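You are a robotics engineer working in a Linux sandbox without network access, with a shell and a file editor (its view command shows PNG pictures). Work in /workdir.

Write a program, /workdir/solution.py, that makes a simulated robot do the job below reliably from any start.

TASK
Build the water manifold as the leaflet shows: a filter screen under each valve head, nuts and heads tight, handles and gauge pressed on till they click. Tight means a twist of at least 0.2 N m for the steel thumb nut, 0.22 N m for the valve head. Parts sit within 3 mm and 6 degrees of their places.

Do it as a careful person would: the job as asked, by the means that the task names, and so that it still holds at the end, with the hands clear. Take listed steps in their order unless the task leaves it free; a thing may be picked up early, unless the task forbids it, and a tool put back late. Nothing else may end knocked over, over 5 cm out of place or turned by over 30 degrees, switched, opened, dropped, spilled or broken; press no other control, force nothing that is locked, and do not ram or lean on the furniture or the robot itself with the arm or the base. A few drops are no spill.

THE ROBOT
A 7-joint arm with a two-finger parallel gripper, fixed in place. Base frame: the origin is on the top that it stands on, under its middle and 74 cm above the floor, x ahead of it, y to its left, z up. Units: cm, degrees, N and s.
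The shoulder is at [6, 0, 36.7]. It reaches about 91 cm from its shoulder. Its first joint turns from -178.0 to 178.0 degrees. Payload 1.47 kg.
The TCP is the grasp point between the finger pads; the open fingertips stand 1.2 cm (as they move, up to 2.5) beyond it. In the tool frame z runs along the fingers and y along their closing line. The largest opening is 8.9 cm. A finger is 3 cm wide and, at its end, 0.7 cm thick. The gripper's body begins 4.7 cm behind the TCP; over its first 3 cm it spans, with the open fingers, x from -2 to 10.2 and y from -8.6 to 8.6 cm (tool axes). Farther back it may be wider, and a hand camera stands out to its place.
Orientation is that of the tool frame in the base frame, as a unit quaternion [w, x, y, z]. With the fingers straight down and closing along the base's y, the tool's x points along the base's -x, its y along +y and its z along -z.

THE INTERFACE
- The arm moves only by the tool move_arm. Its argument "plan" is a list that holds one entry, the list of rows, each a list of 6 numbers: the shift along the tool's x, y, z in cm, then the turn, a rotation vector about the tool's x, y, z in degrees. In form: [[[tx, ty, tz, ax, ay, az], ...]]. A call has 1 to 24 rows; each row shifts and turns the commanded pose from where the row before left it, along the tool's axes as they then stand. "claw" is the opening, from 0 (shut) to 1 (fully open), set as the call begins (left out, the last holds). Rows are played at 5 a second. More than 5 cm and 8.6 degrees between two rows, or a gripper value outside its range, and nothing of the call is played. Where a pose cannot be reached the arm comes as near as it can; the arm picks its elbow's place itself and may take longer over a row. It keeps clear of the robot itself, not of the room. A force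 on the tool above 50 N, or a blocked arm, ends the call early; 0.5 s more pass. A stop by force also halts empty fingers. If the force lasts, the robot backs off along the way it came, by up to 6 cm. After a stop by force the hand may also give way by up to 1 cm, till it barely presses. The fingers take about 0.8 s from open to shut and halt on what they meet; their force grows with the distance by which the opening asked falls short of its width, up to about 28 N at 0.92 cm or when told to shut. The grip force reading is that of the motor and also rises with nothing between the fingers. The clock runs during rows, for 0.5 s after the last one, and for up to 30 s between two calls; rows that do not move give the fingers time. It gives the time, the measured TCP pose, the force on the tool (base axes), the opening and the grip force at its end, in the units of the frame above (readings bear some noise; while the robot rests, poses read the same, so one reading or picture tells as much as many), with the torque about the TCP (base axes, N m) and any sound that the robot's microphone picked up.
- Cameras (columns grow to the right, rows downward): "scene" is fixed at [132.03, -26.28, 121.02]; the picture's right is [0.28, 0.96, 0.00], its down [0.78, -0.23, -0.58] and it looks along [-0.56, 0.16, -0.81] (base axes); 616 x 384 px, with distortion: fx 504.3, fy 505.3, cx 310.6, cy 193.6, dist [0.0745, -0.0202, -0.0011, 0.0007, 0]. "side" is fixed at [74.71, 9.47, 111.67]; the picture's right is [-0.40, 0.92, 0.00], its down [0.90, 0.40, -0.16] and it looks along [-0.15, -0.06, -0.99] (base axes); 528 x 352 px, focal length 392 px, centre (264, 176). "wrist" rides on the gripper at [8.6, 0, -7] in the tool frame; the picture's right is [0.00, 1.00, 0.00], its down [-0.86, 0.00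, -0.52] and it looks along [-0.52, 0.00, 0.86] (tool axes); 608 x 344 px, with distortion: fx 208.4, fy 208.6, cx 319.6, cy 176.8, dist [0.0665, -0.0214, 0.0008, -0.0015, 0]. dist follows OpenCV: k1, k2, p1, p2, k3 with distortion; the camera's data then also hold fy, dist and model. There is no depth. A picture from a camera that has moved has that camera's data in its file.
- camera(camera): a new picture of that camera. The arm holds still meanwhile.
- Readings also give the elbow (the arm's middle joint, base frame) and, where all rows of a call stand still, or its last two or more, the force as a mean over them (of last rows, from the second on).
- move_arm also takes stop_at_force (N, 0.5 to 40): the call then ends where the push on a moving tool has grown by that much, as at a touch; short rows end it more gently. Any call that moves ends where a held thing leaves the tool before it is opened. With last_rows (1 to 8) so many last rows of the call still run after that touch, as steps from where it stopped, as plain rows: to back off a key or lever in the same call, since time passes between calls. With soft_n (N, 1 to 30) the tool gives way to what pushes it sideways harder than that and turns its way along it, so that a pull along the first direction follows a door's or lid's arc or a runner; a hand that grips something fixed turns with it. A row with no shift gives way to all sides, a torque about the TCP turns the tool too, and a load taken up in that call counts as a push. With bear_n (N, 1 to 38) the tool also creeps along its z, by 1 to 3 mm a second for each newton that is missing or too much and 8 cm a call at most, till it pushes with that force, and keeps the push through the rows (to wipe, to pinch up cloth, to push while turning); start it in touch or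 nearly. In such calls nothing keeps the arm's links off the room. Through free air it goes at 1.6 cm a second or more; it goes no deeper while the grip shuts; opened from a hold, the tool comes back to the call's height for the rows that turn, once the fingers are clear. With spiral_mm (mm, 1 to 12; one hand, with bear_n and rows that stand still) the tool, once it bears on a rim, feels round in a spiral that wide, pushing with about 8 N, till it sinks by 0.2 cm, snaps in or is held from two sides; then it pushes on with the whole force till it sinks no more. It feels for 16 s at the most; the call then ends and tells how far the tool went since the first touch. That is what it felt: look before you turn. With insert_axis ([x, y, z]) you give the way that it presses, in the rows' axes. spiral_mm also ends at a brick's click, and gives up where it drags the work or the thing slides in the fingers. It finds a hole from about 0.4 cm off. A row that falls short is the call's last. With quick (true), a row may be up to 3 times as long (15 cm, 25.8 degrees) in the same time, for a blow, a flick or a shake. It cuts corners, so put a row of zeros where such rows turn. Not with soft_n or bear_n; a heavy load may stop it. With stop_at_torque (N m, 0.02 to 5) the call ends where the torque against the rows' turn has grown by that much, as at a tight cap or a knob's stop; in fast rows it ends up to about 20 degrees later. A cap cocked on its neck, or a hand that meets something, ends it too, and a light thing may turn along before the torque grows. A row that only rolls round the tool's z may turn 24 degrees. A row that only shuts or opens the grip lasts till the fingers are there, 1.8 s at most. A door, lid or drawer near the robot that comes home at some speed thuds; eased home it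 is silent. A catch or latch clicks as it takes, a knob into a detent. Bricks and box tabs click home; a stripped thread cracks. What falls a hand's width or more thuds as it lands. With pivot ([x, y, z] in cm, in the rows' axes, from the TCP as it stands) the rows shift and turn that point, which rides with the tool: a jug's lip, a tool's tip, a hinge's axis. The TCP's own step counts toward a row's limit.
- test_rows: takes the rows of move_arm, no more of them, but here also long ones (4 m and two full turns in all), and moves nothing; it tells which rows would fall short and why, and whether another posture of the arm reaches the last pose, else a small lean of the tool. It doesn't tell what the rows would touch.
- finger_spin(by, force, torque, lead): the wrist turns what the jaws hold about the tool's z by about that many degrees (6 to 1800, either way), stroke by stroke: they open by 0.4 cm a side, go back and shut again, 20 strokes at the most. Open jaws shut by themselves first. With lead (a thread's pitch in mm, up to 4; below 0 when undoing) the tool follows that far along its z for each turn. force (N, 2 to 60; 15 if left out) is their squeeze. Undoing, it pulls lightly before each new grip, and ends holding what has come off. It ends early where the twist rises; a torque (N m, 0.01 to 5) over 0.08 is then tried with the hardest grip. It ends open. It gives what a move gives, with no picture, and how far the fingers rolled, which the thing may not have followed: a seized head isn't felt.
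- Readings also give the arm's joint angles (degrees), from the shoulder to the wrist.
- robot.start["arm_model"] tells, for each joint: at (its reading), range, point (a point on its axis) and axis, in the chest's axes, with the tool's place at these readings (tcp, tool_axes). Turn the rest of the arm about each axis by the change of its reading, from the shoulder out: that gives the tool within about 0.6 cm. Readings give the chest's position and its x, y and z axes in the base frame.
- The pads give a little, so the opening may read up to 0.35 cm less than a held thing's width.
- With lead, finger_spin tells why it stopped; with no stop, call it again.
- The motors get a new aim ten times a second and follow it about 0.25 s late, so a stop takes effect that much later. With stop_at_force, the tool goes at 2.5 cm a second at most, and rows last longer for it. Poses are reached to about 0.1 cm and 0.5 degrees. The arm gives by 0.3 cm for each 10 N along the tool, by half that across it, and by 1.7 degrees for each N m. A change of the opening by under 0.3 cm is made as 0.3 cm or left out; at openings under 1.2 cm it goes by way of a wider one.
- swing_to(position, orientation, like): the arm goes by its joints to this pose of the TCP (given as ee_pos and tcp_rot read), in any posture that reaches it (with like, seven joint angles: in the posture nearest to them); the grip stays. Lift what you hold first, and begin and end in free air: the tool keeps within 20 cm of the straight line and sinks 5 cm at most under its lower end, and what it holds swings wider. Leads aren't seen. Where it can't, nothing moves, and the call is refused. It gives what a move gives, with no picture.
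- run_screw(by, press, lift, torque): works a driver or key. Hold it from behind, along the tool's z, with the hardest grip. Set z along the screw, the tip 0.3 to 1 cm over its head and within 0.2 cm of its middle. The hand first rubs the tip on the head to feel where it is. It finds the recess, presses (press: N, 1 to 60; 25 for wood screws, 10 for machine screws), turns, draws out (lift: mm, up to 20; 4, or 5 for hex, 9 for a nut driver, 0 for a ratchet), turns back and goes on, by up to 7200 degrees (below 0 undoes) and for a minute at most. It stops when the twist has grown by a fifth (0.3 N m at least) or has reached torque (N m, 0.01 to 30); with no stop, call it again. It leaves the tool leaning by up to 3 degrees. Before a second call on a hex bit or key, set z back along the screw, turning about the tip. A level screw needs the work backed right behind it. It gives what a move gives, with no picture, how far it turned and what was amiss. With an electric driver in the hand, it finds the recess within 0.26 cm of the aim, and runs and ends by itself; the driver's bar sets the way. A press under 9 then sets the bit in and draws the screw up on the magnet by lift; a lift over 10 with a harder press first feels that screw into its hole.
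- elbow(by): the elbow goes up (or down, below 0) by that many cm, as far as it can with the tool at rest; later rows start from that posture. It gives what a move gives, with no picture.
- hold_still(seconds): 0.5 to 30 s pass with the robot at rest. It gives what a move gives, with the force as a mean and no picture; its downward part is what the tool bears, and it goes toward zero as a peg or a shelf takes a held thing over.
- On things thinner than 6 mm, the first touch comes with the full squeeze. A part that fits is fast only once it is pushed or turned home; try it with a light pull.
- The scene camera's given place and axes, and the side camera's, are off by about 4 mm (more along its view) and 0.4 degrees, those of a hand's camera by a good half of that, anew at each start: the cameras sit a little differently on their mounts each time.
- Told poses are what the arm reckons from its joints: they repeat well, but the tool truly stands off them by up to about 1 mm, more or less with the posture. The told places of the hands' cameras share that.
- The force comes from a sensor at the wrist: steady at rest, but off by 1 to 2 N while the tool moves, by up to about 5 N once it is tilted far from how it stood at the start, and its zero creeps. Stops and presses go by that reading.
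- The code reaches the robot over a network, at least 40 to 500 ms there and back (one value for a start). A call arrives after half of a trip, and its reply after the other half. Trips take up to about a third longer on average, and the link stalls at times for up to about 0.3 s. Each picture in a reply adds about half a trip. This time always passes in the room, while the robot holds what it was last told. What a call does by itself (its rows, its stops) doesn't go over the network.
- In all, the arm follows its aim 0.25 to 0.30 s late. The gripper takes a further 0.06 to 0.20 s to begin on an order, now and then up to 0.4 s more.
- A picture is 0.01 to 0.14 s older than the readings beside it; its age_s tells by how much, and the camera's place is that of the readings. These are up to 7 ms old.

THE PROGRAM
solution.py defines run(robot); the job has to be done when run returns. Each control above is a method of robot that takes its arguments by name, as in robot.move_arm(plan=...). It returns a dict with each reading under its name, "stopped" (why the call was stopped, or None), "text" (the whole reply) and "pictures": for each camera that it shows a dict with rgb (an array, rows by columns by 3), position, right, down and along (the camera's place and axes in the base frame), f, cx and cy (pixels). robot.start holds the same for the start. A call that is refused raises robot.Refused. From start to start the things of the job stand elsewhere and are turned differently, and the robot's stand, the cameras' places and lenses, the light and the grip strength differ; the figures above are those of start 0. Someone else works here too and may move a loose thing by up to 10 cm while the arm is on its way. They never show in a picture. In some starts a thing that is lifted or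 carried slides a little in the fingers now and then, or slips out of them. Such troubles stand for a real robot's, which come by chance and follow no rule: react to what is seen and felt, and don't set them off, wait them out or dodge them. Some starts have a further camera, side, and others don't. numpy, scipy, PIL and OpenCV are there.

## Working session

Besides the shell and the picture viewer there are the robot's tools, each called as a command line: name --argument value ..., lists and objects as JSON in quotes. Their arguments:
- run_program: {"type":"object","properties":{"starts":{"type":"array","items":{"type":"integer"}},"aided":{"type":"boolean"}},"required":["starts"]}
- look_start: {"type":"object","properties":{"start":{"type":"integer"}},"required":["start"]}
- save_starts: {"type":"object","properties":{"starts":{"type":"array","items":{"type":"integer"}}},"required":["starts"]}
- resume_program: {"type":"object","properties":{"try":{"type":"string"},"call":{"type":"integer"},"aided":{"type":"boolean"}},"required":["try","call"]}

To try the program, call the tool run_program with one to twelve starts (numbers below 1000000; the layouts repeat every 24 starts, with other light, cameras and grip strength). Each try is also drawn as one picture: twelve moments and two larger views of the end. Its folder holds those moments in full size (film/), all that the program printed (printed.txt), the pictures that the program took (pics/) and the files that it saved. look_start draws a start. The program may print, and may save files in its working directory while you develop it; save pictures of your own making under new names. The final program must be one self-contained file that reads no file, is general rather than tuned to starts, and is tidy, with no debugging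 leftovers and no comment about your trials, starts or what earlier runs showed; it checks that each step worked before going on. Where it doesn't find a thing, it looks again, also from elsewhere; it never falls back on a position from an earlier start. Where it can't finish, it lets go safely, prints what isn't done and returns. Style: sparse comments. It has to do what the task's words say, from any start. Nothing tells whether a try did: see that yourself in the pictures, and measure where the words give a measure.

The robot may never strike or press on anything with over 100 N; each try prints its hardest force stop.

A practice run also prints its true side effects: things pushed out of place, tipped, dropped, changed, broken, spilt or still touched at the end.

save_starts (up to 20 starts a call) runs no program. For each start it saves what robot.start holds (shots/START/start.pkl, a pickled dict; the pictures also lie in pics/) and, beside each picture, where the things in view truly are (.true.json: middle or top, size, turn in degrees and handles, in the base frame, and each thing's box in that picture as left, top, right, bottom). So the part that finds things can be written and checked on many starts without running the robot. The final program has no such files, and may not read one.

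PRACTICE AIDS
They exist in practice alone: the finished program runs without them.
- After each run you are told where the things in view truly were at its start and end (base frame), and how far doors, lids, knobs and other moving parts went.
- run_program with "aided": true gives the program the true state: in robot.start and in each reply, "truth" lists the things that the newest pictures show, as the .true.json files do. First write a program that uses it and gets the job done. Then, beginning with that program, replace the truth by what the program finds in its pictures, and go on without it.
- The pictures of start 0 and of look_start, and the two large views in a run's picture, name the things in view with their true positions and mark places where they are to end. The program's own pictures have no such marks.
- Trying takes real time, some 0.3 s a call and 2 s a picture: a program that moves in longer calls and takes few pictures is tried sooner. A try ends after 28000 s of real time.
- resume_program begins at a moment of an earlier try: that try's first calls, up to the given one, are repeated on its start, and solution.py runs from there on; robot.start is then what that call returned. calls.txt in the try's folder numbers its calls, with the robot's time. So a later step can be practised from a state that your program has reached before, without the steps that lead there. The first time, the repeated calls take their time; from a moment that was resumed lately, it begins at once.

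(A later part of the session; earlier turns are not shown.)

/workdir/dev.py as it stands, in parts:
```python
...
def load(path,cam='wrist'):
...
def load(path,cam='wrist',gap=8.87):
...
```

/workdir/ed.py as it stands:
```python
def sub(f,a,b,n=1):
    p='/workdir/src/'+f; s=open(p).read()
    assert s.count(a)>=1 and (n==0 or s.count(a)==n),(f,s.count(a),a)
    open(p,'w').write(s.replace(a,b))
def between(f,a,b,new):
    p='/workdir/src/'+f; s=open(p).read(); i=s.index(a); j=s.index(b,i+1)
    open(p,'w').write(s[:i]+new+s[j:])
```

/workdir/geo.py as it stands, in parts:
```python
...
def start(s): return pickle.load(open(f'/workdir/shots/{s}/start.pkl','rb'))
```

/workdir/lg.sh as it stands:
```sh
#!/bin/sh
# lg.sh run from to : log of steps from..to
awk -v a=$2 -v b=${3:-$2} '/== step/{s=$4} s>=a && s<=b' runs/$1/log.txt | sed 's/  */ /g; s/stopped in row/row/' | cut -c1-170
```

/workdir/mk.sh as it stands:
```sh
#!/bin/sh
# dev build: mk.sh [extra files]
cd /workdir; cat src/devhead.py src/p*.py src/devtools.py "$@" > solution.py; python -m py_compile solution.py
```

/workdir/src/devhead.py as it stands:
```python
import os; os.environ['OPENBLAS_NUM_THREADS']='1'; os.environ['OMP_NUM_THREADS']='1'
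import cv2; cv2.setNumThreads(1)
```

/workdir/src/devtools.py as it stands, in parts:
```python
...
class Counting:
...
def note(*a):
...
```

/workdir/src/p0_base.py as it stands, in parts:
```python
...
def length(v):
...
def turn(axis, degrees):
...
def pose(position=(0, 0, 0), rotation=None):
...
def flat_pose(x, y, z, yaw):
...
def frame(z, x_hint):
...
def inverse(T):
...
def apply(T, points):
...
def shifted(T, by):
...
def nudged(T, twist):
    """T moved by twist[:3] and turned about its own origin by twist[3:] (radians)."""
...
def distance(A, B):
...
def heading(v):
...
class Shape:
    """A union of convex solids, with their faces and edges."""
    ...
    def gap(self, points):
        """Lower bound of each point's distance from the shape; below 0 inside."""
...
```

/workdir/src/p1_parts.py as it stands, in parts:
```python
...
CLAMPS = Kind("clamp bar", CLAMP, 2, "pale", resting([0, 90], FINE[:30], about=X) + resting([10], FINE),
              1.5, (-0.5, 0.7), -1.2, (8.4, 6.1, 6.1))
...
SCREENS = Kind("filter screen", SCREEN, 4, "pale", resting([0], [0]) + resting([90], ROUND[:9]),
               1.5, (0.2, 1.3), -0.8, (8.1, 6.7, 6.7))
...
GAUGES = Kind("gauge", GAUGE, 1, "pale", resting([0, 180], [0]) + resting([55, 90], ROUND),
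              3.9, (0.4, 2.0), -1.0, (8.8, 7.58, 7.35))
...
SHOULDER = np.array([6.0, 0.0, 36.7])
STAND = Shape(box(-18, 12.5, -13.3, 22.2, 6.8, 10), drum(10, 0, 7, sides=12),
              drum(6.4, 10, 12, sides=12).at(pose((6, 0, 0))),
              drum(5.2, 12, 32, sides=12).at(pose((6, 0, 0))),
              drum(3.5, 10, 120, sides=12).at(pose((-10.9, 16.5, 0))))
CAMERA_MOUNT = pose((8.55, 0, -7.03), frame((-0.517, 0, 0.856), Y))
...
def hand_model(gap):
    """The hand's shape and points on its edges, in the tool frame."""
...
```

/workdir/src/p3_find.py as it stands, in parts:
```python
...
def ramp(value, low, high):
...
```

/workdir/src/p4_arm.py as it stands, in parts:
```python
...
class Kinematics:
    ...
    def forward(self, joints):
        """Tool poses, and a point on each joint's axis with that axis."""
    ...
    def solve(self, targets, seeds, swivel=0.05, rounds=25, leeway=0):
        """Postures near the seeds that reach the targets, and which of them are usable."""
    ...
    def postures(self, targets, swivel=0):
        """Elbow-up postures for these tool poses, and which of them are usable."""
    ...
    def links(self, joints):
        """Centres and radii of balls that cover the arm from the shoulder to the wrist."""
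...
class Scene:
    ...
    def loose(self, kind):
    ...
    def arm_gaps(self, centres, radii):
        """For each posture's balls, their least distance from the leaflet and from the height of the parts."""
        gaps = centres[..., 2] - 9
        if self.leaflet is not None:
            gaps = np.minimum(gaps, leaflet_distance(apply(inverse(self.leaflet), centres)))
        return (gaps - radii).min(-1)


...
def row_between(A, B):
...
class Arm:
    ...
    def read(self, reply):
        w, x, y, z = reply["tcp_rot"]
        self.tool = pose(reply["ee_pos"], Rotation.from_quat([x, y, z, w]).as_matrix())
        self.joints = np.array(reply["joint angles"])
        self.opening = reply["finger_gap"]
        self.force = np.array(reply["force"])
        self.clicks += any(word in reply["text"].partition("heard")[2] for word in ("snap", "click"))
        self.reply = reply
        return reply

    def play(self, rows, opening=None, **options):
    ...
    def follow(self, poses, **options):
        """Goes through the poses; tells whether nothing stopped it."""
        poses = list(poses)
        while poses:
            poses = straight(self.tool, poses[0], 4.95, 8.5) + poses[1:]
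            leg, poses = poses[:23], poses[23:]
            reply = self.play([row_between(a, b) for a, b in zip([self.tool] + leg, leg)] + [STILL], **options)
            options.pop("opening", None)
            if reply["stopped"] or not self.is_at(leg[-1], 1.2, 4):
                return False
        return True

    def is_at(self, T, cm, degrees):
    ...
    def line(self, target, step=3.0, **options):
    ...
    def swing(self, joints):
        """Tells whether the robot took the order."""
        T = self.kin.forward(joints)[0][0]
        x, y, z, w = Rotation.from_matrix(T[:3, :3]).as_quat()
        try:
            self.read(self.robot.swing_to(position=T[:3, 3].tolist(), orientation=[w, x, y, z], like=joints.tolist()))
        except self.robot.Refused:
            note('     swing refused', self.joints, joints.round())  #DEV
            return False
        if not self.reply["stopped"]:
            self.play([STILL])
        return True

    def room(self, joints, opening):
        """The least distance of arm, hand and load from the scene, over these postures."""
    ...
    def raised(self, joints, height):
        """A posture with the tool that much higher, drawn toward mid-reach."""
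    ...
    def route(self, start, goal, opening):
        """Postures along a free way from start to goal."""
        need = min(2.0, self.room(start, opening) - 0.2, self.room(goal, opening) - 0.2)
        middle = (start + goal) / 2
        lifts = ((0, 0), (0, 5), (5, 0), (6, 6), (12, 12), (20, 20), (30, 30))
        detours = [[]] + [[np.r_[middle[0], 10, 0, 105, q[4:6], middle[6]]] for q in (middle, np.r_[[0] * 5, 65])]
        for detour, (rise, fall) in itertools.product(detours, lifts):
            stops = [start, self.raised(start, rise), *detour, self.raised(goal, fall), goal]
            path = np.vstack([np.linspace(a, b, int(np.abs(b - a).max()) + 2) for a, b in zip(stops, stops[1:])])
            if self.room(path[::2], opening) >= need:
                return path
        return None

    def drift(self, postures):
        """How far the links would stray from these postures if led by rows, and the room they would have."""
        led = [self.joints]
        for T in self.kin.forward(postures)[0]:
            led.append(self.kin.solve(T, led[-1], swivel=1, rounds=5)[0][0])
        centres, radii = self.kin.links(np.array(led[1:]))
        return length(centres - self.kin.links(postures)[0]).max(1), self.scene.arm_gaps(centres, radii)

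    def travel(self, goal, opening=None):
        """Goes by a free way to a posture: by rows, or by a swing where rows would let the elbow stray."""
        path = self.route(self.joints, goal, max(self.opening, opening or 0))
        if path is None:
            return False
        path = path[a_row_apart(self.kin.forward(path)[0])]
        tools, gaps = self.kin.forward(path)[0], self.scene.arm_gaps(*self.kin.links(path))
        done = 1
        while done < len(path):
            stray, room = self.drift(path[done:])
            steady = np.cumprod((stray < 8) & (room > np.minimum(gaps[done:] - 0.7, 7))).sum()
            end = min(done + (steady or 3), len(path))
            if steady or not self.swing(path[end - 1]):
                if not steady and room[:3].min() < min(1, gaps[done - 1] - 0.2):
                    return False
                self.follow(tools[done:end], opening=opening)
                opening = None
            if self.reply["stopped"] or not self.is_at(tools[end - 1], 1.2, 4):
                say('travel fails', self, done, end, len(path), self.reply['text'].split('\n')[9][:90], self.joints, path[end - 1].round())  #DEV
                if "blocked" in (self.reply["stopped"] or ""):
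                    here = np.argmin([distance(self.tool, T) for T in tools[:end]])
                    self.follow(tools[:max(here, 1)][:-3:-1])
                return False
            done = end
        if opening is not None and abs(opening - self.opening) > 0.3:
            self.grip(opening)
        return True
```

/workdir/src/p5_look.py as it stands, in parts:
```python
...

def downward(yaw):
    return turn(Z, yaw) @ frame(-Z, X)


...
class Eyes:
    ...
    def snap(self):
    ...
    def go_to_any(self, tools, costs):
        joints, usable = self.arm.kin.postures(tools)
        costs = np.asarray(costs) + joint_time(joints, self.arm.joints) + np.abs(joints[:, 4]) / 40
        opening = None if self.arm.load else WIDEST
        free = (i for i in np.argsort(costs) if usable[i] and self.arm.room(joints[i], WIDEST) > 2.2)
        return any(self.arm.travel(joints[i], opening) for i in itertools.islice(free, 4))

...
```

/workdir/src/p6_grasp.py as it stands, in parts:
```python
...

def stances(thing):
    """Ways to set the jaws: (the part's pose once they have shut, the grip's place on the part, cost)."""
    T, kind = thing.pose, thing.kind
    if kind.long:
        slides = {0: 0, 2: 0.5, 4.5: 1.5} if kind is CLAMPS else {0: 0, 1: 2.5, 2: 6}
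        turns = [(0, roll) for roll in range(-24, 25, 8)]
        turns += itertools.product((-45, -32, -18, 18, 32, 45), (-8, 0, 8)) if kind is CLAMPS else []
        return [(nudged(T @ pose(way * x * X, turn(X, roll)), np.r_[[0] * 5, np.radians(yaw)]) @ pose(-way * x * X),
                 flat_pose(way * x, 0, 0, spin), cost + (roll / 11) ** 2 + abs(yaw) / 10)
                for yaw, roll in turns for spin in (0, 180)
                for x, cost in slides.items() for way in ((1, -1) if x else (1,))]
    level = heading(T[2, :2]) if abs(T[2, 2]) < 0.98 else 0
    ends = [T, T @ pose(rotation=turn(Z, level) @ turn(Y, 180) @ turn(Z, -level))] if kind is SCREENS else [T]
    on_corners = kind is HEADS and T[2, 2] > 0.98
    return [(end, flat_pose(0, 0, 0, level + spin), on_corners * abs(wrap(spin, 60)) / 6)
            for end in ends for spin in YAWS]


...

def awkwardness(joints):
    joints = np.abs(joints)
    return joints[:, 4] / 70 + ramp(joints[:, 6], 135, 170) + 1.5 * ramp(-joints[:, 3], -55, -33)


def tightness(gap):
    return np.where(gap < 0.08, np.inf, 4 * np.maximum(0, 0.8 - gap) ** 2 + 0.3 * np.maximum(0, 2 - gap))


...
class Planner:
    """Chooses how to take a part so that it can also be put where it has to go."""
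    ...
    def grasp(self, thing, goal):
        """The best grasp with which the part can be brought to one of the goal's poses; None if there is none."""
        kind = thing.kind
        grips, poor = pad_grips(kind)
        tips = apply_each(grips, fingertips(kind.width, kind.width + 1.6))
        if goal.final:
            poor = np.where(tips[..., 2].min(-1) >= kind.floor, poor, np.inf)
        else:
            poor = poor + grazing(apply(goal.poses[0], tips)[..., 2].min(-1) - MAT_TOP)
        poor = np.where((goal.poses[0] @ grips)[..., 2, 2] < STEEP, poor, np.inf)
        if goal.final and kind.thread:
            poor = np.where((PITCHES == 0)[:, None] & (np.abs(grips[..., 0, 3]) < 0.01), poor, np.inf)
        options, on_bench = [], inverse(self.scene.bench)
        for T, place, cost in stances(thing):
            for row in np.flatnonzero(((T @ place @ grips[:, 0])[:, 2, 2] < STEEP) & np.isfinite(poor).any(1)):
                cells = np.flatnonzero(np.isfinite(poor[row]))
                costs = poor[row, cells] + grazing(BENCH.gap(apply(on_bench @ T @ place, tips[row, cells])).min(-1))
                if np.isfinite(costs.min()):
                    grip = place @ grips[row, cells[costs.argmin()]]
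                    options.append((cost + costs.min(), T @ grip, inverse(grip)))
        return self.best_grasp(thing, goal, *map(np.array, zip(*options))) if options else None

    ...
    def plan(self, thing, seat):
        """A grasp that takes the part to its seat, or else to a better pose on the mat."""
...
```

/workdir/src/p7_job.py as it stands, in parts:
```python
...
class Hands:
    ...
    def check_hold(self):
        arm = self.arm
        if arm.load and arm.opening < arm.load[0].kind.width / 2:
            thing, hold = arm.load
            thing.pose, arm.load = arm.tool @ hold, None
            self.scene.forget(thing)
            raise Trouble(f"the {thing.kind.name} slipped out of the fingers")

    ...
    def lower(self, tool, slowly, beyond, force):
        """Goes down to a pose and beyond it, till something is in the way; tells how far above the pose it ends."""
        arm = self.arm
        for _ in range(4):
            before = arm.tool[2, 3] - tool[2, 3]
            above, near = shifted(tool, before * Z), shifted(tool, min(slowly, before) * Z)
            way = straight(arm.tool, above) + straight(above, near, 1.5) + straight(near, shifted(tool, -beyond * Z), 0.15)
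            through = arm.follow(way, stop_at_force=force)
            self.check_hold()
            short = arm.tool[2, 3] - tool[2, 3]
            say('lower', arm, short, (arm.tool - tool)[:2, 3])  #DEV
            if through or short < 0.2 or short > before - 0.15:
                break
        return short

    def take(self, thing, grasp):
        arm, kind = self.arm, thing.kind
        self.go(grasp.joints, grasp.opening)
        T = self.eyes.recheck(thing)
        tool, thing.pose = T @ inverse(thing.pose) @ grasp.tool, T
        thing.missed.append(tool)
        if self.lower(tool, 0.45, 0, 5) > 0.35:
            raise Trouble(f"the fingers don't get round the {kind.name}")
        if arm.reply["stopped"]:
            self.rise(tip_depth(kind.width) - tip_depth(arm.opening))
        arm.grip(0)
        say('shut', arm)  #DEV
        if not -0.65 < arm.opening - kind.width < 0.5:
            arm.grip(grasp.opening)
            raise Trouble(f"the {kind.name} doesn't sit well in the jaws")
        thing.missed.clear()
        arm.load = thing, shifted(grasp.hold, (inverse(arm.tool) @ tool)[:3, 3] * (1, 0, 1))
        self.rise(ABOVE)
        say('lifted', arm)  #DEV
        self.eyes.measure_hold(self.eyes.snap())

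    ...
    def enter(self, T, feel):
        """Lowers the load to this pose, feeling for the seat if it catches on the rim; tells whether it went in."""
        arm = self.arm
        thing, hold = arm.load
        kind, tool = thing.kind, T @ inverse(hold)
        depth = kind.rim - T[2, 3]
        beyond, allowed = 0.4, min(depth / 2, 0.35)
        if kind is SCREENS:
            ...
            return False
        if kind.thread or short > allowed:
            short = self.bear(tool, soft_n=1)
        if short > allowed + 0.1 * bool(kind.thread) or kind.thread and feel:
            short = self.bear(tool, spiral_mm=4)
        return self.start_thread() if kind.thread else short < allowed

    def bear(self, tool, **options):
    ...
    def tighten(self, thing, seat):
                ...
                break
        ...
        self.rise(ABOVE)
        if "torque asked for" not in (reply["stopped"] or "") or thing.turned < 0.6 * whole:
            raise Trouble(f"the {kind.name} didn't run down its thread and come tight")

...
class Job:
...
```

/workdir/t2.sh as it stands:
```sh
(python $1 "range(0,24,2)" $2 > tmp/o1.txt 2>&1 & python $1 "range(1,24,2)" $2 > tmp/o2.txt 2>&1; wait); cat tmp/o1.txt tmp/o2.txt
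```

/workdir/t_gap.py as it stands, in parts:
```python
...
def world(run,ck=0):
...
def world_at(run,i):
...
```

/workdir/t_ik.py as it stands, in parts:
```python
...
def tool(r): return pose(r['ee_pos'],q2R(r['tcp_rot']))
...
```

View /workdir/tmp/a.png

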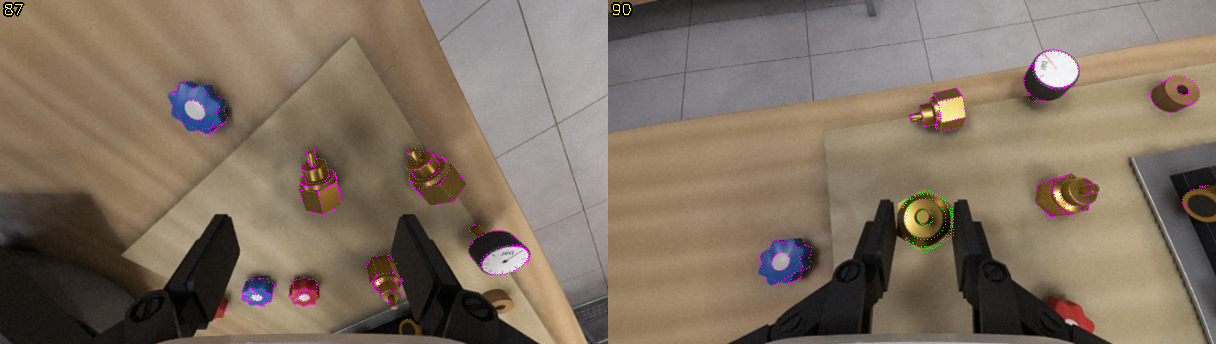

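```bash
cd /workdir && cat > t7.py <<'E'
from t_gap import *
np.set_printoptions(precision=1)
parts=[Shape(s) for s in STAND.solids]
def selfgap(arm,q):
    c,r=arm.kin.links(q); c=c[0]; T=arm.kin.forward(q)[0][0]
    pts=apply(T,hand_model(5.0)[1])
    a=[(s.gap(c[6:])-r[6:]).min() for s in parts]
    b=(length(c[9:,None]-c[None,:4])-r[9:,None]-r[None,:4]).min()
    h=(length(pts[:,None]-c[None,:11])-r[None,:11]).min()
    return np.r_[a,b,h,STAND.gap(pts).min()]
for i,z in ((90,6.0),(91,6.2),(97,6.2),(85,4.34),(92,4.35)):
  sc,arm=world_at('018_start7',i)
  T=shifted(arm.tool,(z-arm.tool[2,3])*Z); q=arm.kin.solve(T,arm.joints,swivel=1)[0][0]; print(i,q,selfgap(arm,q))
G=[]
for r in sorted(glob.glob('runs/01[78]_*')):
    run=r[5:]; sc,arm=world(run)
    for i,f in enumerate(sorted(glob.glob(r+'/w*.pkl'))):
        d=pickle.load(open(f,'rb')); G.append((selfgap(arm,d['joints']),run,i,d['joints']))
for k in range(8):
    print(k)
    for g in sorted(G,key=lambda g:g[0][k])[:3]: print('   ',g[0][k].round(1),*g[1:])
J=np.array([g[3] for g in G]); print(J.min(0),J.max(0),arm.kin.low,arm.kin.high)
E
python t7.py | sed 's/  */ /g'; ./lg.sh 018_start8 18 | head -5
```

```text
90 [ 41.3 55.7 -6.4 165.5 1.7 -85.6 9.3] [ 2.4 5.4 0.4 -0.1 17.9 5.1 -3.7 6.7]
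91 [ 40.9 54.7 -6.3 165.9 1.3 -84.8 8.2] [ 2.7 5.7 0.7 0. 17.9 5. -3.7 6.8]
97 [ 47.4 55.5 -10.9 165.9 1.7 -84.8 13.9] [ 2.6 5.6 0.6 -0.1 18.3 5. -3.7 6.8]
85 [ -73.6 61.6 53.6 155.7 -173.1 47. 108.7] [ 9.7 12.4 10.1 11.2 33.5 5.7 8.9 9.3]
92 [ 36.8 45.1 -1. 106.7 -6.2 73. -5. ] [24.4 31.4 26.4 15.8 32.6 14.8 9.8 19.7]
0
 1.2 018_start21 129 [ 52.9 51.1 -6.8 154. -0.2 -80.2 6.3]
 2.5 018_start8 113 [ 49.9 50. -6.3 161.1 9.6 -81.6 12.4]
 2.5 018_start22 96 [ 63.7 46.8 -10.5 150.6 4.8 -68. 11.1]
1
 5.5 018_start8 113 [ 49.9 50. -6.3 161.1 9.6 -81.6 12.4]
 5.6 017_start6 116 [ 85.8 52.7 -22.3 159.6 -1.6 -81.3 21.1]
 5.6 018_start7 158 [ 58.5 50.9 -16.7 161.8 16.9 -76.2 27.2]
2
 2.4 018_start9 131 [ 20.9 49. -14.7 167.6 2.6 -81.4 -24. ]
 3.1 018_start9 129 [ 29.4 52.6 -9.5 159.8 26.6 -78.7 25.2]
 3.1 018_start7 98 [ 41. 47.6 -6.5 169.8 1.2 -81.8 8. ]
3
 -0.1 018_start7 97 [ 48.1 46. -12.5 170.9 0.5 -80.3 12.6]
 0.0 018_start7 90 [ 41.8 45.4 -7.4 171. 1. -80.9 8.5]
 0.1 018_start7 91 [ 41.4 45.2 -7.1 171. 0.9 -80.4 7.5]
4
 2.2 018_start7 135 [ 94.8 -8.4 11.1 155.1 -33.1 47.4 165.1]
 2.8 018_start7 137 [108.7 28.7 4.7 134.5 -56.2 55.9 162.5]
 6.2 018_start15 4 [ -58.5 -22.9 -6.9 166.2 26.8 58.3 -143.3]
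5
 -0.9 018_start15 163 [-103.3 22.4 85.3 168.1 -66.9 24.1 -12.4]
 1.5 018_start23 113 [ 53.1 -3.5 -32.6 170.8 51.1 34.6 21.3]
 1.5 018_start8 97 [ 29.8 9.6 35.4 172.4 37.7 -22.5 -35.8]
6
 -3.9 018_start22 108 [ 43. 48.8 -2. 159.3 -3.8 -80.8 -0.1]
 -3.9 017_start3 109 [ 25.6 48.3 -0.5 159.2 -4.1 -80. -2.1]
 -3.8 018_start7 98 [ 41. 47.6 -6.5 169.8 1.2 -81.8 8. ]
7
 1.5 017_start0 150 [ 55.2 1.2 -5.3 168.1 54.4 27.1 23.1]
 1.6 017_start0 149 [ 50.4 1.5 -0.5 167.9 54.4 26.8 23.1]
 2.3 017_start6 134 [ 50.9 -6.3 0.6 173.2 27. 25.5 23.4]
[-175.4 -68.7 -69.8 29.6 -164. -92. -169. ] [108.7 83.9 121. 174.1 116.6 116.8 175.6] [-168. -109. -168. 33. -168. -88. -168.] [168. 111. 168. 174. 168. 171. 168.]
165 == step 18 gauge (0, -4.4) call 545 t 1691.2 wall 2446 cpu 110 mem 231 things 20
167 inspect gauge 2 2.41 0.67 gauge ?
167 plan 0.49 final tilt 0.0 open 6.3 at [ 11.12 -13.34 3.2 ] 0.0
167 TROUBLE the arm didn't get to its place t 1697.0 B [ 12.13 -10.59 10.09] F [0.5, -0.9, -0.7] gap 8.88 
169 inspect gauge 2 2.08 0.59 gauge ?
```

```bash
cd /workdir && python - <<'E'
from ed import *
f='p4_arm.py'
sub(f,'''their least distance from the leaflet and from the height of the parts."""
        gaps = centres[..., 2] - 9
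''','''their least distance from the parts' height, the robot's stand and the leaflet."""
        gaps = centres[..., 2] - 9
        gaps[:, 4:] = np.minimum(gaps[:, 4:], STAND.gap(centres[:, 4:]))
''')
sub('p6_grasp.py','''    joints = np.abs(joints)
    return joints[:, 4] / 70 + ramp(joints[:, 6], 135, 170) + 1.5 * ramp(-joints[:, 3], -55, -33)
''','''    elbow, twist, bend, roll = joints[:, 3:].T
    return np.abs(twist) / 70 + ramp(np.abs(roll), 135, 170) + 1.5 * ramp(-elbow, -55, -33) + ramp(-bend, 68, 88)
''')
E
cat > t8.py <<'E'
from t_gap import *
for run,i,kind,seat in (('018_start8',167,GAUGES,flat_pose(0,-4.4,0,0)),('018_start7',58,SCREENS,flat_pose(-5.5,4.4,0,0))):
  sc,arm=world_at(run,i); pl=Planner(arm,sc)
  t=min(sc.loose(kind),key=lambda t:distance(t.pose,arm.tool))
  g=pl.plan(t,sc.bracket@seat)
  print(arm.joints,g.joints,arm.room(arm.joints,8.9),arm.room(g.joints,8.9),arm.route(arm.joints,g.joints,8.9) is not None)
  print(arm.kin.postures(arm.tool))
E
python t8.py; grep -E " (169[0-9]|170[0-3])\.[0-9] s" runs/018_start8/calls.txt | tr '\n' ';';  grep -E " (69[0-9]|70[0-9])\.[0-9] s" runs/018_start7/calls.txt | tr '\n' ';'
```

```text
[ 19.1  22.7  -4.3 144.2 -36.1 -11.3 -43.4] [ 23.1  25.9   0.  122.8  -0.   31.3  69. ] 2.2532941233195896 2.8127836964637583 False
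(array([[ 17.3,  22.2,   0.5, 145.8, -20.8, -11.1, -56.9]]), array([ True]))
[  -1.1    8.     1.1  152.5  -12.2   25.7 -136.7] [ -2.9   3.8  -0.  164.9  -0.8   3.7   1.2] 2.934970500891513 2.1307931144783403 True
(array([[   0.1,    8. ,   -0. ,  152.5,  -12. ,   25.6, -136.8]]), array([ True]))
544 1691.2 s move_arm;545 1691.3 s camera;546 1694.0 s move_arm;547 1694.1 s camera;548 1697.0 s move_arm;549 1697.1 s camera;550 1701.6 s move_arm;551 1703.6 s move_arm;552 1703.7 s camera;172 692.5 s move_arm;173 692.9 s camera;174 699.2 s move_arm;175 702.2 s move_arm;176 704.8 s swing_to;177 706.0 s move_arm;178 706.5 s camera;
```

```bash
cd /workdir && cat >> t8.py <<'E'
  if '8_start8' in run:
    for h in (0,5,12,20,30):
        a,b=arm.raised(arm.joints,h),arm.raised(g.joints,h)
        print(h,a,b,[ (round(arm.room(p,8.9),1),round(sc.arm_gaps(*arm.kin.links(p)).min(),1)) for p in (np.linspace(arm.joints,a,30),np.linspace(a,b,30),np.linspace(b,g.joints,30))])
    print(apply(inverse(sc.leaflet),arm.tool[:3,3]),apply(inverse(sc.leaflet),SHOULDER))
E
python t8.py | sed 's/np.float64//g; s/  */ /g'
```

```text
[ 19.1 22.7 -4.3 144.2 -36.1 -11.3 -43.4] [ 23.1 25.9 0. 122.8 -0. 31.3 69. ] 2.2532941233195896 2.8127836964637583 False
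(array([[ 17.3, 22.2, 0.5, 145.8, -20.8, -11.1, -56.9]]), array([ True]))
0 [ 19.1 22.7 -4.3 144.2 -36.1 -11.3 -43.4] [ 23.1 25.9 0. 122.8 -0. 31.3 69. ] [((2.3), (15.3)), ((0.8), (15.3)), ((2.8), (15.4))]
5 [ 29.8 12.2 -0.5 145.3 40.4 -0.4 -106.9] [ 23.1 19.3 0. 122.4 -0. 38.3 69. ] [((1.4), (14.1)), ((5.1), (14.1)), ((2.8), (15.4))]
12 [ 27.6 -1. -4. 147.1 9.2 11.3 -80.9] [ 23.1 11.8 0. 119.6 0. 48.7 69. ] [((1.7), (12.5)), ((12.5), (12.5)), ((2.8), (15.4))]
20 [ 26.8 -11.6 -4.2 142.5 3.2 26.5 -75.8] [ 23.1 5.9 0. 113.1 0. 61. 69. ] [((1.7), (10.9)), ((10.9), (10.9)), ((2.8), (14.9))]
30 [ 26.9 -18.6 -4.2 131.5 1.3 44.3 -73.9] [23.1 3.1 0. 99.9 0. 77. 69. ] [((1.6), (9.9)), ((9.9), (9.9)), ((2.8), (14.0))]
[ 28.7 -27. 10.1] [40.3 18.3 36.7]
[ -1.1 8. 1.1 152.5 -12.2 25.7 -136.7] [ -2.9 3.8 -0. 164.9 -0.8 3.7 1.2] 2.934970500891513 2.1307931144783403 True
(array([[ 0.1, 8. , -0. , 152.5, -12. , 25.6, -136.8]]), array([ True]))
```

```bash
cd /workdir && python - <<'E'
from ed import *
f='p4_arm.py'
between(f,"        for detour, (rise, fall) in","    def drift(",'''        best, most = None, min(0.8, 0.7 * need)
        for detour, (rise, fall) in itertools.product(detours, lifts):
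            stops = [start, self.raised(start, rise), *detour, self.raised(goal, fall), goal]
            path = np.vstack([np.linspace(a, b, int(np.abs(b - a).max()) + 2) for a, b in zip(stops, stops[1:])])
            room = self.room(path[::2], opening)
            if room >= need:
                return path
            if room > most:
                best, most = path, room
        return best

''')
sub('p5_look.py',"np.abs(joints[:, 4]) / 40","1.5 * awkwardness(joints)")
g='p6_grasp.py'
s=open('src/'+g).read(); i=s.index("def awkwardness"); j=s.index("def tightness")
open('src/'+g,'w').write(s[:i]+s[j:])
sub('p5_look.py',"def downward(yaw):",'''def awkwardness(joints):
    elbow, twist, bend, roll = joints[:, 3:].T
    near_limits = ramp(np.abs(roll), 135, 170) + 1.5 * ramp(-elbow, -55, -33) + ramp(-bend, 68, 88)
    return np.abs(twist) / 70 + near_limits + 0.4 * ramp(-np.abs(bend), -18, -5)


def downward(yaw):''')
E
timeout 550 sh t2.sh t_plan.py 9.5 | grep -v "s $"
```

```text
2 21 14s valve head r71 t90 c1.6 g90 tilt23/23 roll0 op2.4
4 25 21s valve head r21 t90 c2.3 g90 tilt8/7 roll0 op2.4 | valve head r32 t90 c9.6 g0 tilt23/68 roll-0 op2.4
8 26 25s thumb nut r66 t180 c10.1 g90 tilt68/23 roll-0 op2.4 | valve head r45 t108 c2.5 g90 tilt3/15 roll-0 op2.4
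14 26 22s thumb nut r75 t90 c2.0 g90 tilt15/0 roll15 op2.4
16 25 21s valve head r29 t90 c1.3 g90 tilt0/0 roll-0 op2.4 | valve head r53 t127 c0.8 g90 tilt7/30 roll-0 op2.4
20 26 21s valve head r42 t110 c1.4 g90 tilt3/23 roll-0 op2.4 | valve head r54 t110 c1.0 g90 tilt5/15 roll0 op2.4
1 26 30s valve head r15 t130 c6.3 g112 tilt38/53 roll23 op1.6
3 25 20s valve head r55 t132 c1.1 g90 tilt4/38 roll-0 op2.4
5 23 25s clamp bar r83 t5 c9.9 g0 tilt45/45 roll-5 op4.6
11 23 17s valve head r20 t90 c2.5 g90 tilt15/15 roll0 op2.4
13 24 21s valve head r46 t106 c1.5 g90 tilt23/7 roll0 op2.4
19 25 19s valve head r32 t90 c0.9 g90 tilt8/8 roll0 op2.4 | valve head r37 t110 c2.5 g90 tilt25/0 roll14 op2.4
21 26 25s thumb nut r67 t89 c0.4 g90 tilt1/0 roll0 op2.4
```

```bash
cd /workdir && echo spirals; grep -H "spiral" runs/018*/log.txt | sed 's/  */ /g; s/runs.018_//; s/.log.txt//' | cut -c1-190; echo holdTrue; grep -H "hold True" runs/018*/log.txt | sed 's/  */ /g; s/runs.018_//; s/.log.txt//' | cut -c1-150; echo pulled; grep -h "pulled" runs/018*/log.txt | awk '{print $3}' | sort -n | sed -n '1p;$p'; echo press; grep -h "press .*heard" runs/018*/log.txt | sed 's/.*F \[//; s/\].*//' | awk -F, '{printf "%d ", $3}'; echo; grep -h "spin .*torque" runs/018*/log.txt | wc -l; grep -h heard runs/018*/log.txt | sed 's/.*heard//' | sort | uniq -c
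```

```text
spirals
start21: 35 bear {'spiral_mm': 4} [ 0.11 -0.08 -0.74] 2.33 t 237.0 B [-10.39 -1.57 9.22] F [-1.1, -0.3, 0.8] gap 1.51 stopped in row 7: it sank and bears again, or is held from two sides the
start23:134 bear {'spiral_mm': 4} [-0.05 0.03 0.03] 0.43 t 1462.3 B [-5.46 4.49 12.55] F [-2.1, -6.3, 5.9] gap 3.55 the tool went since the first touch: [-0.05, 0.02, 0.0]
holdTrue
start11:118 hold True slip [0.06 0.06] 1.63 sup 0.64 0.18 px 1.72 true e head [0.02 0.02 0.09] tilt 1/1
start21: 34 hold True slip [-0.27 0.55] 7.13 sup 0.41 0.15 px 2.62 true mp bar [0.02 0.08 0.02] tilt 3/16
start21:117 hold True slip [-0.09 0.27] 0.1 sup 0.32 0.15 px 1.91 true e head [-0.02 -0.01 0.13] tilt 13/12
start22: 34 hold True slip [-0.06 0.24] 6.25 sup 0.53 0.09 px 2.45 true mp bar [ 0.08 0.01 -0.01] tilt 0/0
start23: 35 hold True slip [0.02 0.13] -0.21 sup 0.53 0.12 px 1.73 true mp bar [0.15 0.02 0.07] tilt 0/0
start7:118 hold True slip [-0.05 0.32] 0.71 sup 0.26 0.21 px 4.24 true e head [ 0. -0.06 0.27] tilt 0/0
start7:163 hold True slip [-0. 0.52] 0.66 sup 0.2 0.24 px 7.62 true e head [ 0.07 -0.06 0.51] tilt 0/0
start7:169 hold True slip [0.02 0.12] 0.15 sup 0.43 0.1 px 1.69 true handle [ 0.04 -0. 0.02] tilt 1/0
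start8: 47 hold True slip [0.19 0.09] 2.44 sup 0.1 0.35 px 3.39 true mb nut [ 0.15 0.05 -0.02] tilt 180/180
start9: 16 hold True slip [-0.08 0.3 ] -1.4 sup 0.31 0.18 px 3.81 true er bar [ 0.01 -0.46 -0.3 ] tilt 2/0
start9:155 hold True slip [-0.09 -0.21] -0.97 sup 0.1 0.24 px 3.74 true ?
pulled
-0.01
0.01
press
22 38 21 27 21 27 25 40 32 25 32 31 33 23 24 31 23 36 24 19 19 22 21 28 22 17 39 37 21 21 23 33 33 19 12 32 25 36 21 19 29 27 27 22 25 
56
     45 : snap
```

```bash
cd /workdir && ./lg.sh 018_start21 3 | cut -c1-150; echo; grep -B4 -A5 "^134 .*spiral" runs/018_start23/log.txt | sed 's/  */ /g' | cut -c1-150; python v_hold.py 018_start21 "[33,34,35,36]" 1
```

```text
 30 == step 3 clamp bar (-10.3, 0) call 79 t 198.2 wall 417 cpu 68 mem 204 things 20
 32 inspect clamp bar 2 8.57 0.66 clamp bar mp bar [ 0.02 -0.11 0.06] tilt 0/0
 32 plan 10.46 final tilt 33.65 open 3.9 at [-35.24 -14.53 1.92] 0.0
 33 recheck [ 0. -0.09 0. ] 0.67 mp bar [ 0.01 -0.02 -0.02] tilt 0/0
 33 lower -0.0 [ 0.01 -0.02] t 216.2 B [-33.21 -14.58 4.82] F [0.1, -0.5, 0.2] gap 3.89 
 33 shut t 218.2 B [-33.22 -14.6 4.86] F [-0.3, -0.1, 0.7] gap 1.61 
 33 lifted t 220.1 B [-33.17 -14.57 9.76] F [-0.8, -0.5, -0.4] gap 1.56 
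 34 hold True slip [-0.27 0.55] 7.13 sup 0.41 0.15 px 2.62 true mp bar [0.02 0.08 0.02] tilt 3/16
 34 carried t 224.0 B [-10.31 -1.63 14.98] F [-0.6, 0.0, -0.7] gap 1.56 
 35 hold False slip [ 0.15 -0.37] -7.34 sup 0.57 0.02 px 2.36 true mp bar [ 0.19 0.08 -0.58] tilt 15/0
 35 align [-0. 0.05 -0.02] 0.66
 35 lower 1.82 [-0.02 -0.09] t 228.2 B [-10.3 -1.47 11.78] F [-0.1, -0.7, 0.3] gap 1.56 row 12: touch
 35 lower 1.84 [-0.01 0.03] t 230.0 B [-10.22 -1.56 11.8 ] F [-0.3, -0.5, -1.0] gap 1.56 row 5: touch
 35 bear {'soft_n': 1} [0.15 0.04 1.55] 0.11 t 232.3 B [-10.33 -1.68 11.51] F [-0.5, 0.5, 4.0] gap 1.51 
 35 bear {'spiral_mm': 4} [ 0.11 -0.08 -0.74] 2.33 t 237.0 B [-10.39 -1.57 9.22] F [-1.1, -0.3, 0.8] gap 1.51 row 7: it sank and bears again, or is he
 35 released t 238.7 B [-10.39 -1.57 9.22] F [-0.4, -0.2, -0.2] gap 2.93 
 36 align [ 0.01 0.05 -0.01] 0.65
 36 confirm 0.75 [-0.05 0.08 6.1 ] -1.01 mp bar [ 0.07 -0.06 0.01] tilt 0/0

134 align [-0.07 0.04 -0.07] 0.52
134 lower 0.78 [0.05 0.03] t 1441.2 B [-5.53 4.42 13.3 ] F [-0.2, 0.6, 1.3] gap 3.55 stopped in row 11: touch
134 lower 0.77 [0.04 0.03] t 1442.7 B [-5.52 4.43 13.29] F [0.0, 0.7, 1.4] gap 3.55 stopped in row 5: touch
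134 bear {'soft_n': 1} [-0.04 0.03 0.35] 0.03 t 1444.8 B [-5.47 4.48 12.87] F [0.0, 0.5, 0.7] gap 3.55 
134 bear {'spiral_mm': 4} [-0.05 0.03 0.03] 0.43 t 1462.3 B [-5.46 4.49 12.55] F [-2.1, -6.3, 5.9] gap 3.55 the tool went since the first touch: [-0.0
134 released t 1464.2 B [-5.46 4.5 12.56] F [-0.1, 0.5, 1.2] gap 5.08 
135 align [-0.08 -0.02 -0.08] 0.51
135 confirm 0.5 [ 0.12 0.02 10.56] 12.9 e head [ 0.09 -0.12 -2.28] tilt 0/0
135 lower 0.11 [ 0.05 -0.02] t 1470.8 B [-5.51 4.51 13.99] F [-0.4, 0.6, 1.7] gap 1.56 stopped in row 10: touch
135 press t 1472.1 B [-5.55 4.54 14.02] F [-0.5, 1.5, 5.5] gap 1.56 
```

View /workdir/tmp/a.png

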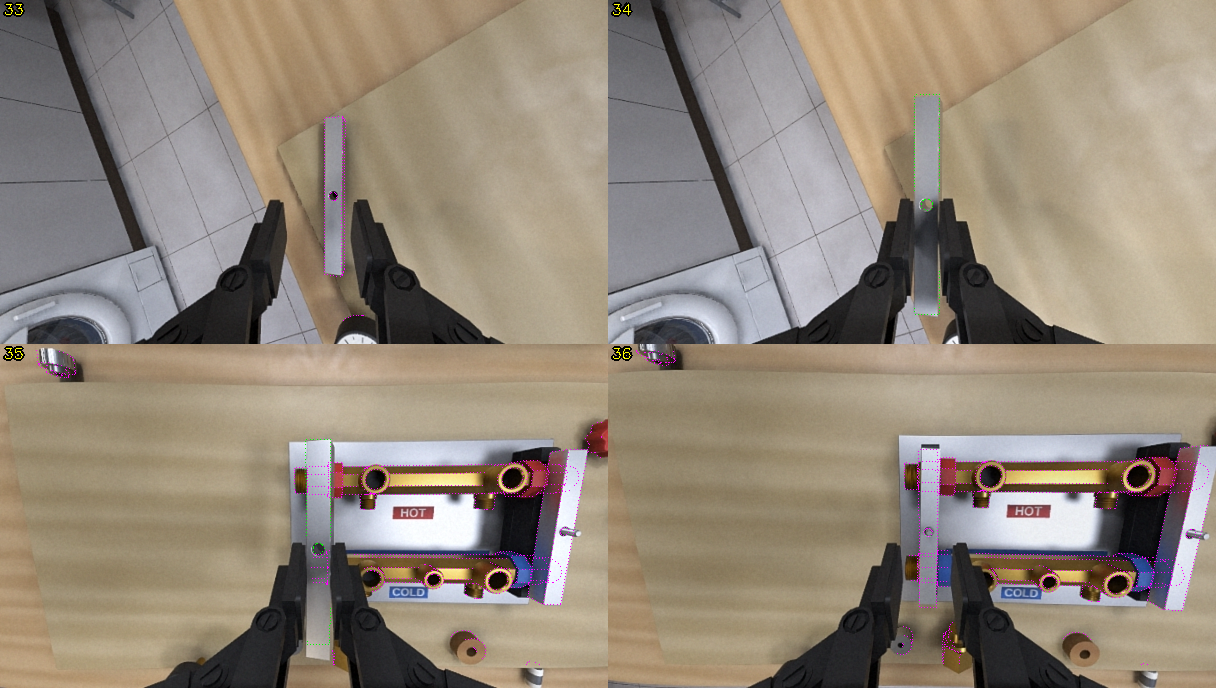

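```bash
cd /workdir && for r in 017_start3 018_start9 018_start15 018_start21; do echo "# $r"; grep -B7 -A3 "slipped" runs/$r/log.txt | sed 's/  */ /g' | grep -v -E "recheck|align|confirm" | cut -c1-140; done
```

```text
# 017_start3
144 lower 0.1 [0.13 0.05] t 1514.7 B [ 34.86 -11.55 4.26] F [0.1, -0.4, -0.7] gap 3.6 stopped in row 10: touch
144 released t 1516.6 B [ 34.86 -11.55 4.25] F [0.1, -0.5, -0.7] gap 5.04 
148 inspect valve head 4 0.36 0.4 valve head e head [0.01 0.02 0.09] tilt 0/0
148 plan 1.08 final tilt 0.0 open 6.0 at [ 34.93 -13.12 3.67] 0.0
149 lower 0.03 [-0.07 -0.02] t 1541.6 B [ 34.97 -13.06 4.29] F [0.5, -0.1, -0.6] gap 6.0 
149 shut t 1543.7 B [ 34.93 -13.05 4.27] F [1.0, -0.8, -0.5] gap 3.12 
149 TROUBLE the valve head slipped out of the fingers t 1545.3 B [ 35.03 -13.03 9.32] F [0.3, -0.1, -0.7] gap 0.0 stopped in row 4: the held
149 search valve head 0
156 inspect valve head 4 0.28 0.39 valve head e head [-0.07 0.11 0.05] tilt 0/0
156 plan 1.08 final tilt 0.0 open 6.0 at [ 34.95 -13.1 3.67] 0.0
# 018_start9
 93 == step 11 valve head (-5.5, 4.4) call 281 t 957.2 wall 1404 cpu 83 mem 204 things 20
 95 inspect valve head 2 1.06 0.5 valve head e head [-0.01 -0.21 0.16] tilt 90/90
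 95 plan 11.17 12.0 tilt 22.5 open 6.0 at [31.4 -5.82 2.64] 90.0
 96 lower 0.04 [ 0.02 -0.02] t 975.6 B [31.32 -5.66 4.56] F [0.0, -0.5, 1.1] gap 5.96 
 96 shut t 977.4 B [31.31 -5.66 4.56] F [0.1, -0.4, 0.9] gap 3.59 
 96 TROUBLE the valve head slipped out of the fingers t 978.7 B [31.4 -5.7 9.49] F [-0.3, -0.3, 1.6] gap 0.0 stopped in row 4: the held thin
 98 inspect valve head 2 1.18 0.51 valve head e head [ 0.03 -0.12 0.17] tilt 90/90
 98 plan 11.04 12.0 tilt 30.0 open 6.0 at [35.95 1.62 2.63] 90.0
# 018_start15
112 inspect valve head 2 0.84 0.6 valve head e head [-0. 0.03 0.02] tilt 90/90
112 plan 12.28 12.0 tilt 30.0 open 6.0 at [ 37.08 -10.83 2.78] 90.0
113 lower 0.03 [ 0.01 -0.02] t 1242.5 B [ 36.94 -10.78 4.49] F [0.2, 0.0, 0.6] gap 5.97 
113 shut t 1244.5 B [ 36.94 -10.78 4.49] F [0.1, 0.0, 0.8] gap 3.6 
113 lifted t 1246.2 B [ 36.91 -10.77 9.48] F [0.1, 0.1, 0.7] gap 2.28 stopped in row 5: the held thing left the tool
114 hold False slip [ 0. -0.07] -2.03 sup 0.09 0.03 px 0.92 true ?
114 TROUBLE the valve head slipped out of the fingers t 1251.0 B [-21.84 6.96 9.33] F [-0.5, -0.6, 0.5] gap 0.0 
114 search valve head 0
117 search valve head 1
130 inspect valve head 2 3.65 0.62 valve head e head [-0.06 -0.03 0. ] tilt 108/110
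# 018_start21
110 inspect valve head 2 1.13 0.56 valve head e head [0.06 0.08 0.04] tilt 90/90
110 plan 9.52 0.0 tilt 37.5 open 6.0 at [ 28.39 -15.57 2.76] 90.0
111 lower -0.01 [0.04 0.02] t 1230.9 B [ 28.27 -16.2 4.29] F [-0.1, -1.0, 0.0] gap 5.95 
111 shut t 1233.0 B [ 28.22 -16.2 4.3 ] F [0.0, -0.8, -0.1] gap 3.6 
111 lifted t 1234.6 B [ 28.27 -16.14 9.32] F [-0.6, -1.1, -0.7] gap 2.35 stopped in row 5: the held thing left the tool
112 hold False slip [-0.04 -0. ] -4.22 sup 0.12 0.03 px 1.68 true ?
112 TROUBLE the valve head slipped out of the fingers t 1239.7 B [28.98 -6.89 9.24] F [-0.2, -1.0, 0.3] gap 0.0 
114 inspect valve head 2 1.83 0.54 valve head e head [0.03 0.07 0.05] tilt 90/90
114 plan 14.28 12.0 tilt 26.82 open 6.0 at [ 44.54 -10.33 1.55] 90.0
```

```bash
cd /workdir
python - <<'E'
from ed import *
g='p6_grasp.py'
between(g,"def stances(thing)","    level = heading",'''def stances(thing, exact):
    """Ways to set the jaws: (the part's pose once they have shut, the grip's place on the part, cost)."""
    T, kind = thing.pose, thing.kind
    if kind.long:
        slides = {0: 0, 2: 0.5, 4.5: 1.5} if kind is CLAMPS else {0: 0, 1: 2.5, 2: 6}
        turns = [(0, 0)] if exact else [(0, roll) for roll in (0, -8, 8, -16, 16)]
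        if kind is CLAMPS and not exact:
            turns += itertools.product((-45, -32, -18, 18, 32, 45), (-8, 0, 8))
        return [(nudged(T @ pose(way * x * X), np.r_[[0] * 5, np.radians(yaw)]) @ pose(-way * x * X),
                 pose(way * x * X, turn(X, roll) @ turn(Z, spin)), cost + (roll / 11) ** 2 + abs(yaw) / 10)
                for yaw, roll in turns for spin in (0, 180)
                for x, cost in slides.items() for way in ((1, -1) if x else (1,))]
''')
sub(g,"in stances(thing):","in stances(thing, goal.final):")
j='p7_job.py'
sub(j,'''        if arm.load and arm.opening < arm.load[0].kind.width / 2:
''','''        if arm.load and (arm.opening < arm.load[0].kind.width / 2 or "left the tool" in arm.stopped):
''')
sub(j,'''        if kind.thread or short > allowed:
            short = self.bear(tool, soft_n=1)
''','''        if kind.thread or short > allowed:
            before, short = short, self.bear(tool, soft_n=1)
            if allowed < short < before - 0.25:
                short = self.bear(tool, soft_n=1)
''')
sub('p4_arm.py','''        self.reply = reply
''','''        self.stopped = reply["stopped"] or ""
        self.reply = reply  #DEV
''')
sub('p4_arm.py','if self.reply["stopped"] or','if self.stopped or')
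sub('p4_arm.py','if not self.reply["stopped"]:','if not self.stopped:')
sub('p4_arm.py','(self.reply["stopped"] or "")','self.stopped')
sub('p4_arm.py','''reply = self.play([row_between(a, b)''','''self.play([row_between(a, b)''')
sub('p4_arm.py','if reply["stopped"] or not self.is_at(leg','if self.stopped or not self.is_at(leg')
sub(j,'if arm.reply["stopped"]:','if arm.stopped:')
sub(j,'if reply["stopped"] or','if arm.stopped or')
sub(j,'(reply["stopped"] or "")','arm.stopped')
sub(j,'''            if through or short < 0.2 or short > before - 0.15:''','''            if through or short < 0.2 or short > before - 0.15 or "blocked" in arm.stopped:''')
E
python - <<'E'
import pickle; s=pickle.load(open('/workdir/shots/2/start.pkl','rb')); print(s.keys(), s.get('stopped','nokey'))
E
ls shots/2/pics; grep -n '"stopped"' src/p*.py; python -c "
import cv2,glob,numpy as np
ims=[cv2.resize(cv2.imread(f),(924,576),interpolation=cv2.INTER_CUBIC) for f in sorted(glob.glob('shots/2/pics/*.png')) if 'wrist' not in f]
cv2.imwrite('tmp/a.png',np.hstack(ims))"; ls runs | tr '\n' ' '
```

```text
dict_keys(['stopped', 'text', 't', 'ee_pos', 'tcp_rot', 'force', 'ft_torque', 'finger_gap', 'grasp_force', 'joint angles', 'elbow', 'chest position', 'chest axes', 'pictures', 'arm_model']) None
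000_scene.json
000_scene.png
000_scene.true.json
000_side.json
000_side.png
000_side.true.json
000_wrist.json
000_wrist.png
000_wrist.true.json
src/p4_arm.py:238:        self.stopped = reply["stopped"] or ""
004_start0 005_start0 006_start0 008_start0 008_start14 008_start21 008_start23 009_start0 010_start0 011_start0 012_start0 013_start0 014_start0 015_start24 015_start25 015_start27 015_start28 015_start29 015_start30 015_start31 015_start32 015_start33 015_start34 015_start35 015_start36 016_start26 016_start37 016_start39 016_start40 016_start41 016_start42 016_start43 016_start44 016_start46 017_start0 017_start10 017_start3 017_start6 018_start1 018_start11 018_start14 018_start15 018_start21 018_start22 018_start23 018_start4 018_start5 018_start7 018_start8 018_start9 019_start4 020_start4 
```

View /workdir/tmp/a.png

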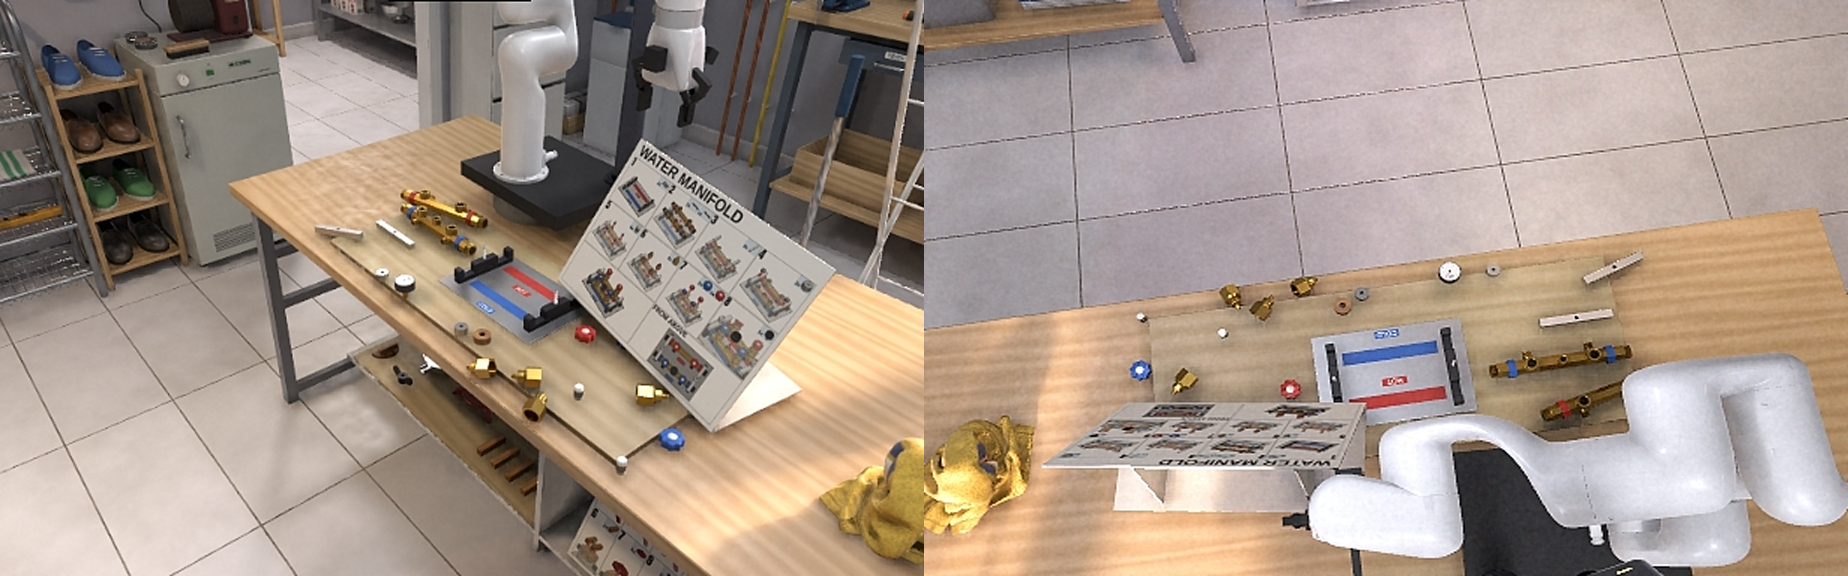

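```bash
cd /workdir && cat > e9.py <<'E'

def run(robot):
    robot = Counting(robot)
    job=Job(robot); arm,sc=job.arm,job.scene
    c=pickle.load(open('/workdir/tmp/det2.pkl','rb'))
    sc.bench,sc.bracket,sc.leaflet=c['bench'],c['bench'],c['leaflet']; L=sc.leaflet
    note('shoulder',apply(inverse(L),SHOULDER),'leaflet in bench',(inverse(sc.bench)@L)[:3,3],heading((inverse(sc.bench)@L)[:3,0]))
    arm.line(shifted(arm.tool, max(0, 40 - arm.tool[2, 3]) * Z), 4.5)
    for eye,at in (((0,32,24),(0,6,1)),((-12,30,20),(-8,5,1)),((10,30,20),(8,5,1)),((-31,12,17),(-15,5,1)),((22,28,20),(15,5,1))):
        tools=[pose(apply(L,eye)+up*Z,frame(apply(L,at)-apply(L,eye)-up*Z,turn(Z,a)@X))@inverse(CAMERA_MOUNT) for up in (0,4,8) for a in range(0,360,20)]
        if job.eyes.go_to_any(tools,np.repeat([0,3,6],18)):
            job.eyes.snap(); note([(t['name'],apply(inverse(L),t['centre']).round(1).tolist(),t['tilt']) for t in TRUTH if apply(inverse(L),t['centre'])[1]>0])
E
./mk.sh e9.py
```

```text
(no output)
```

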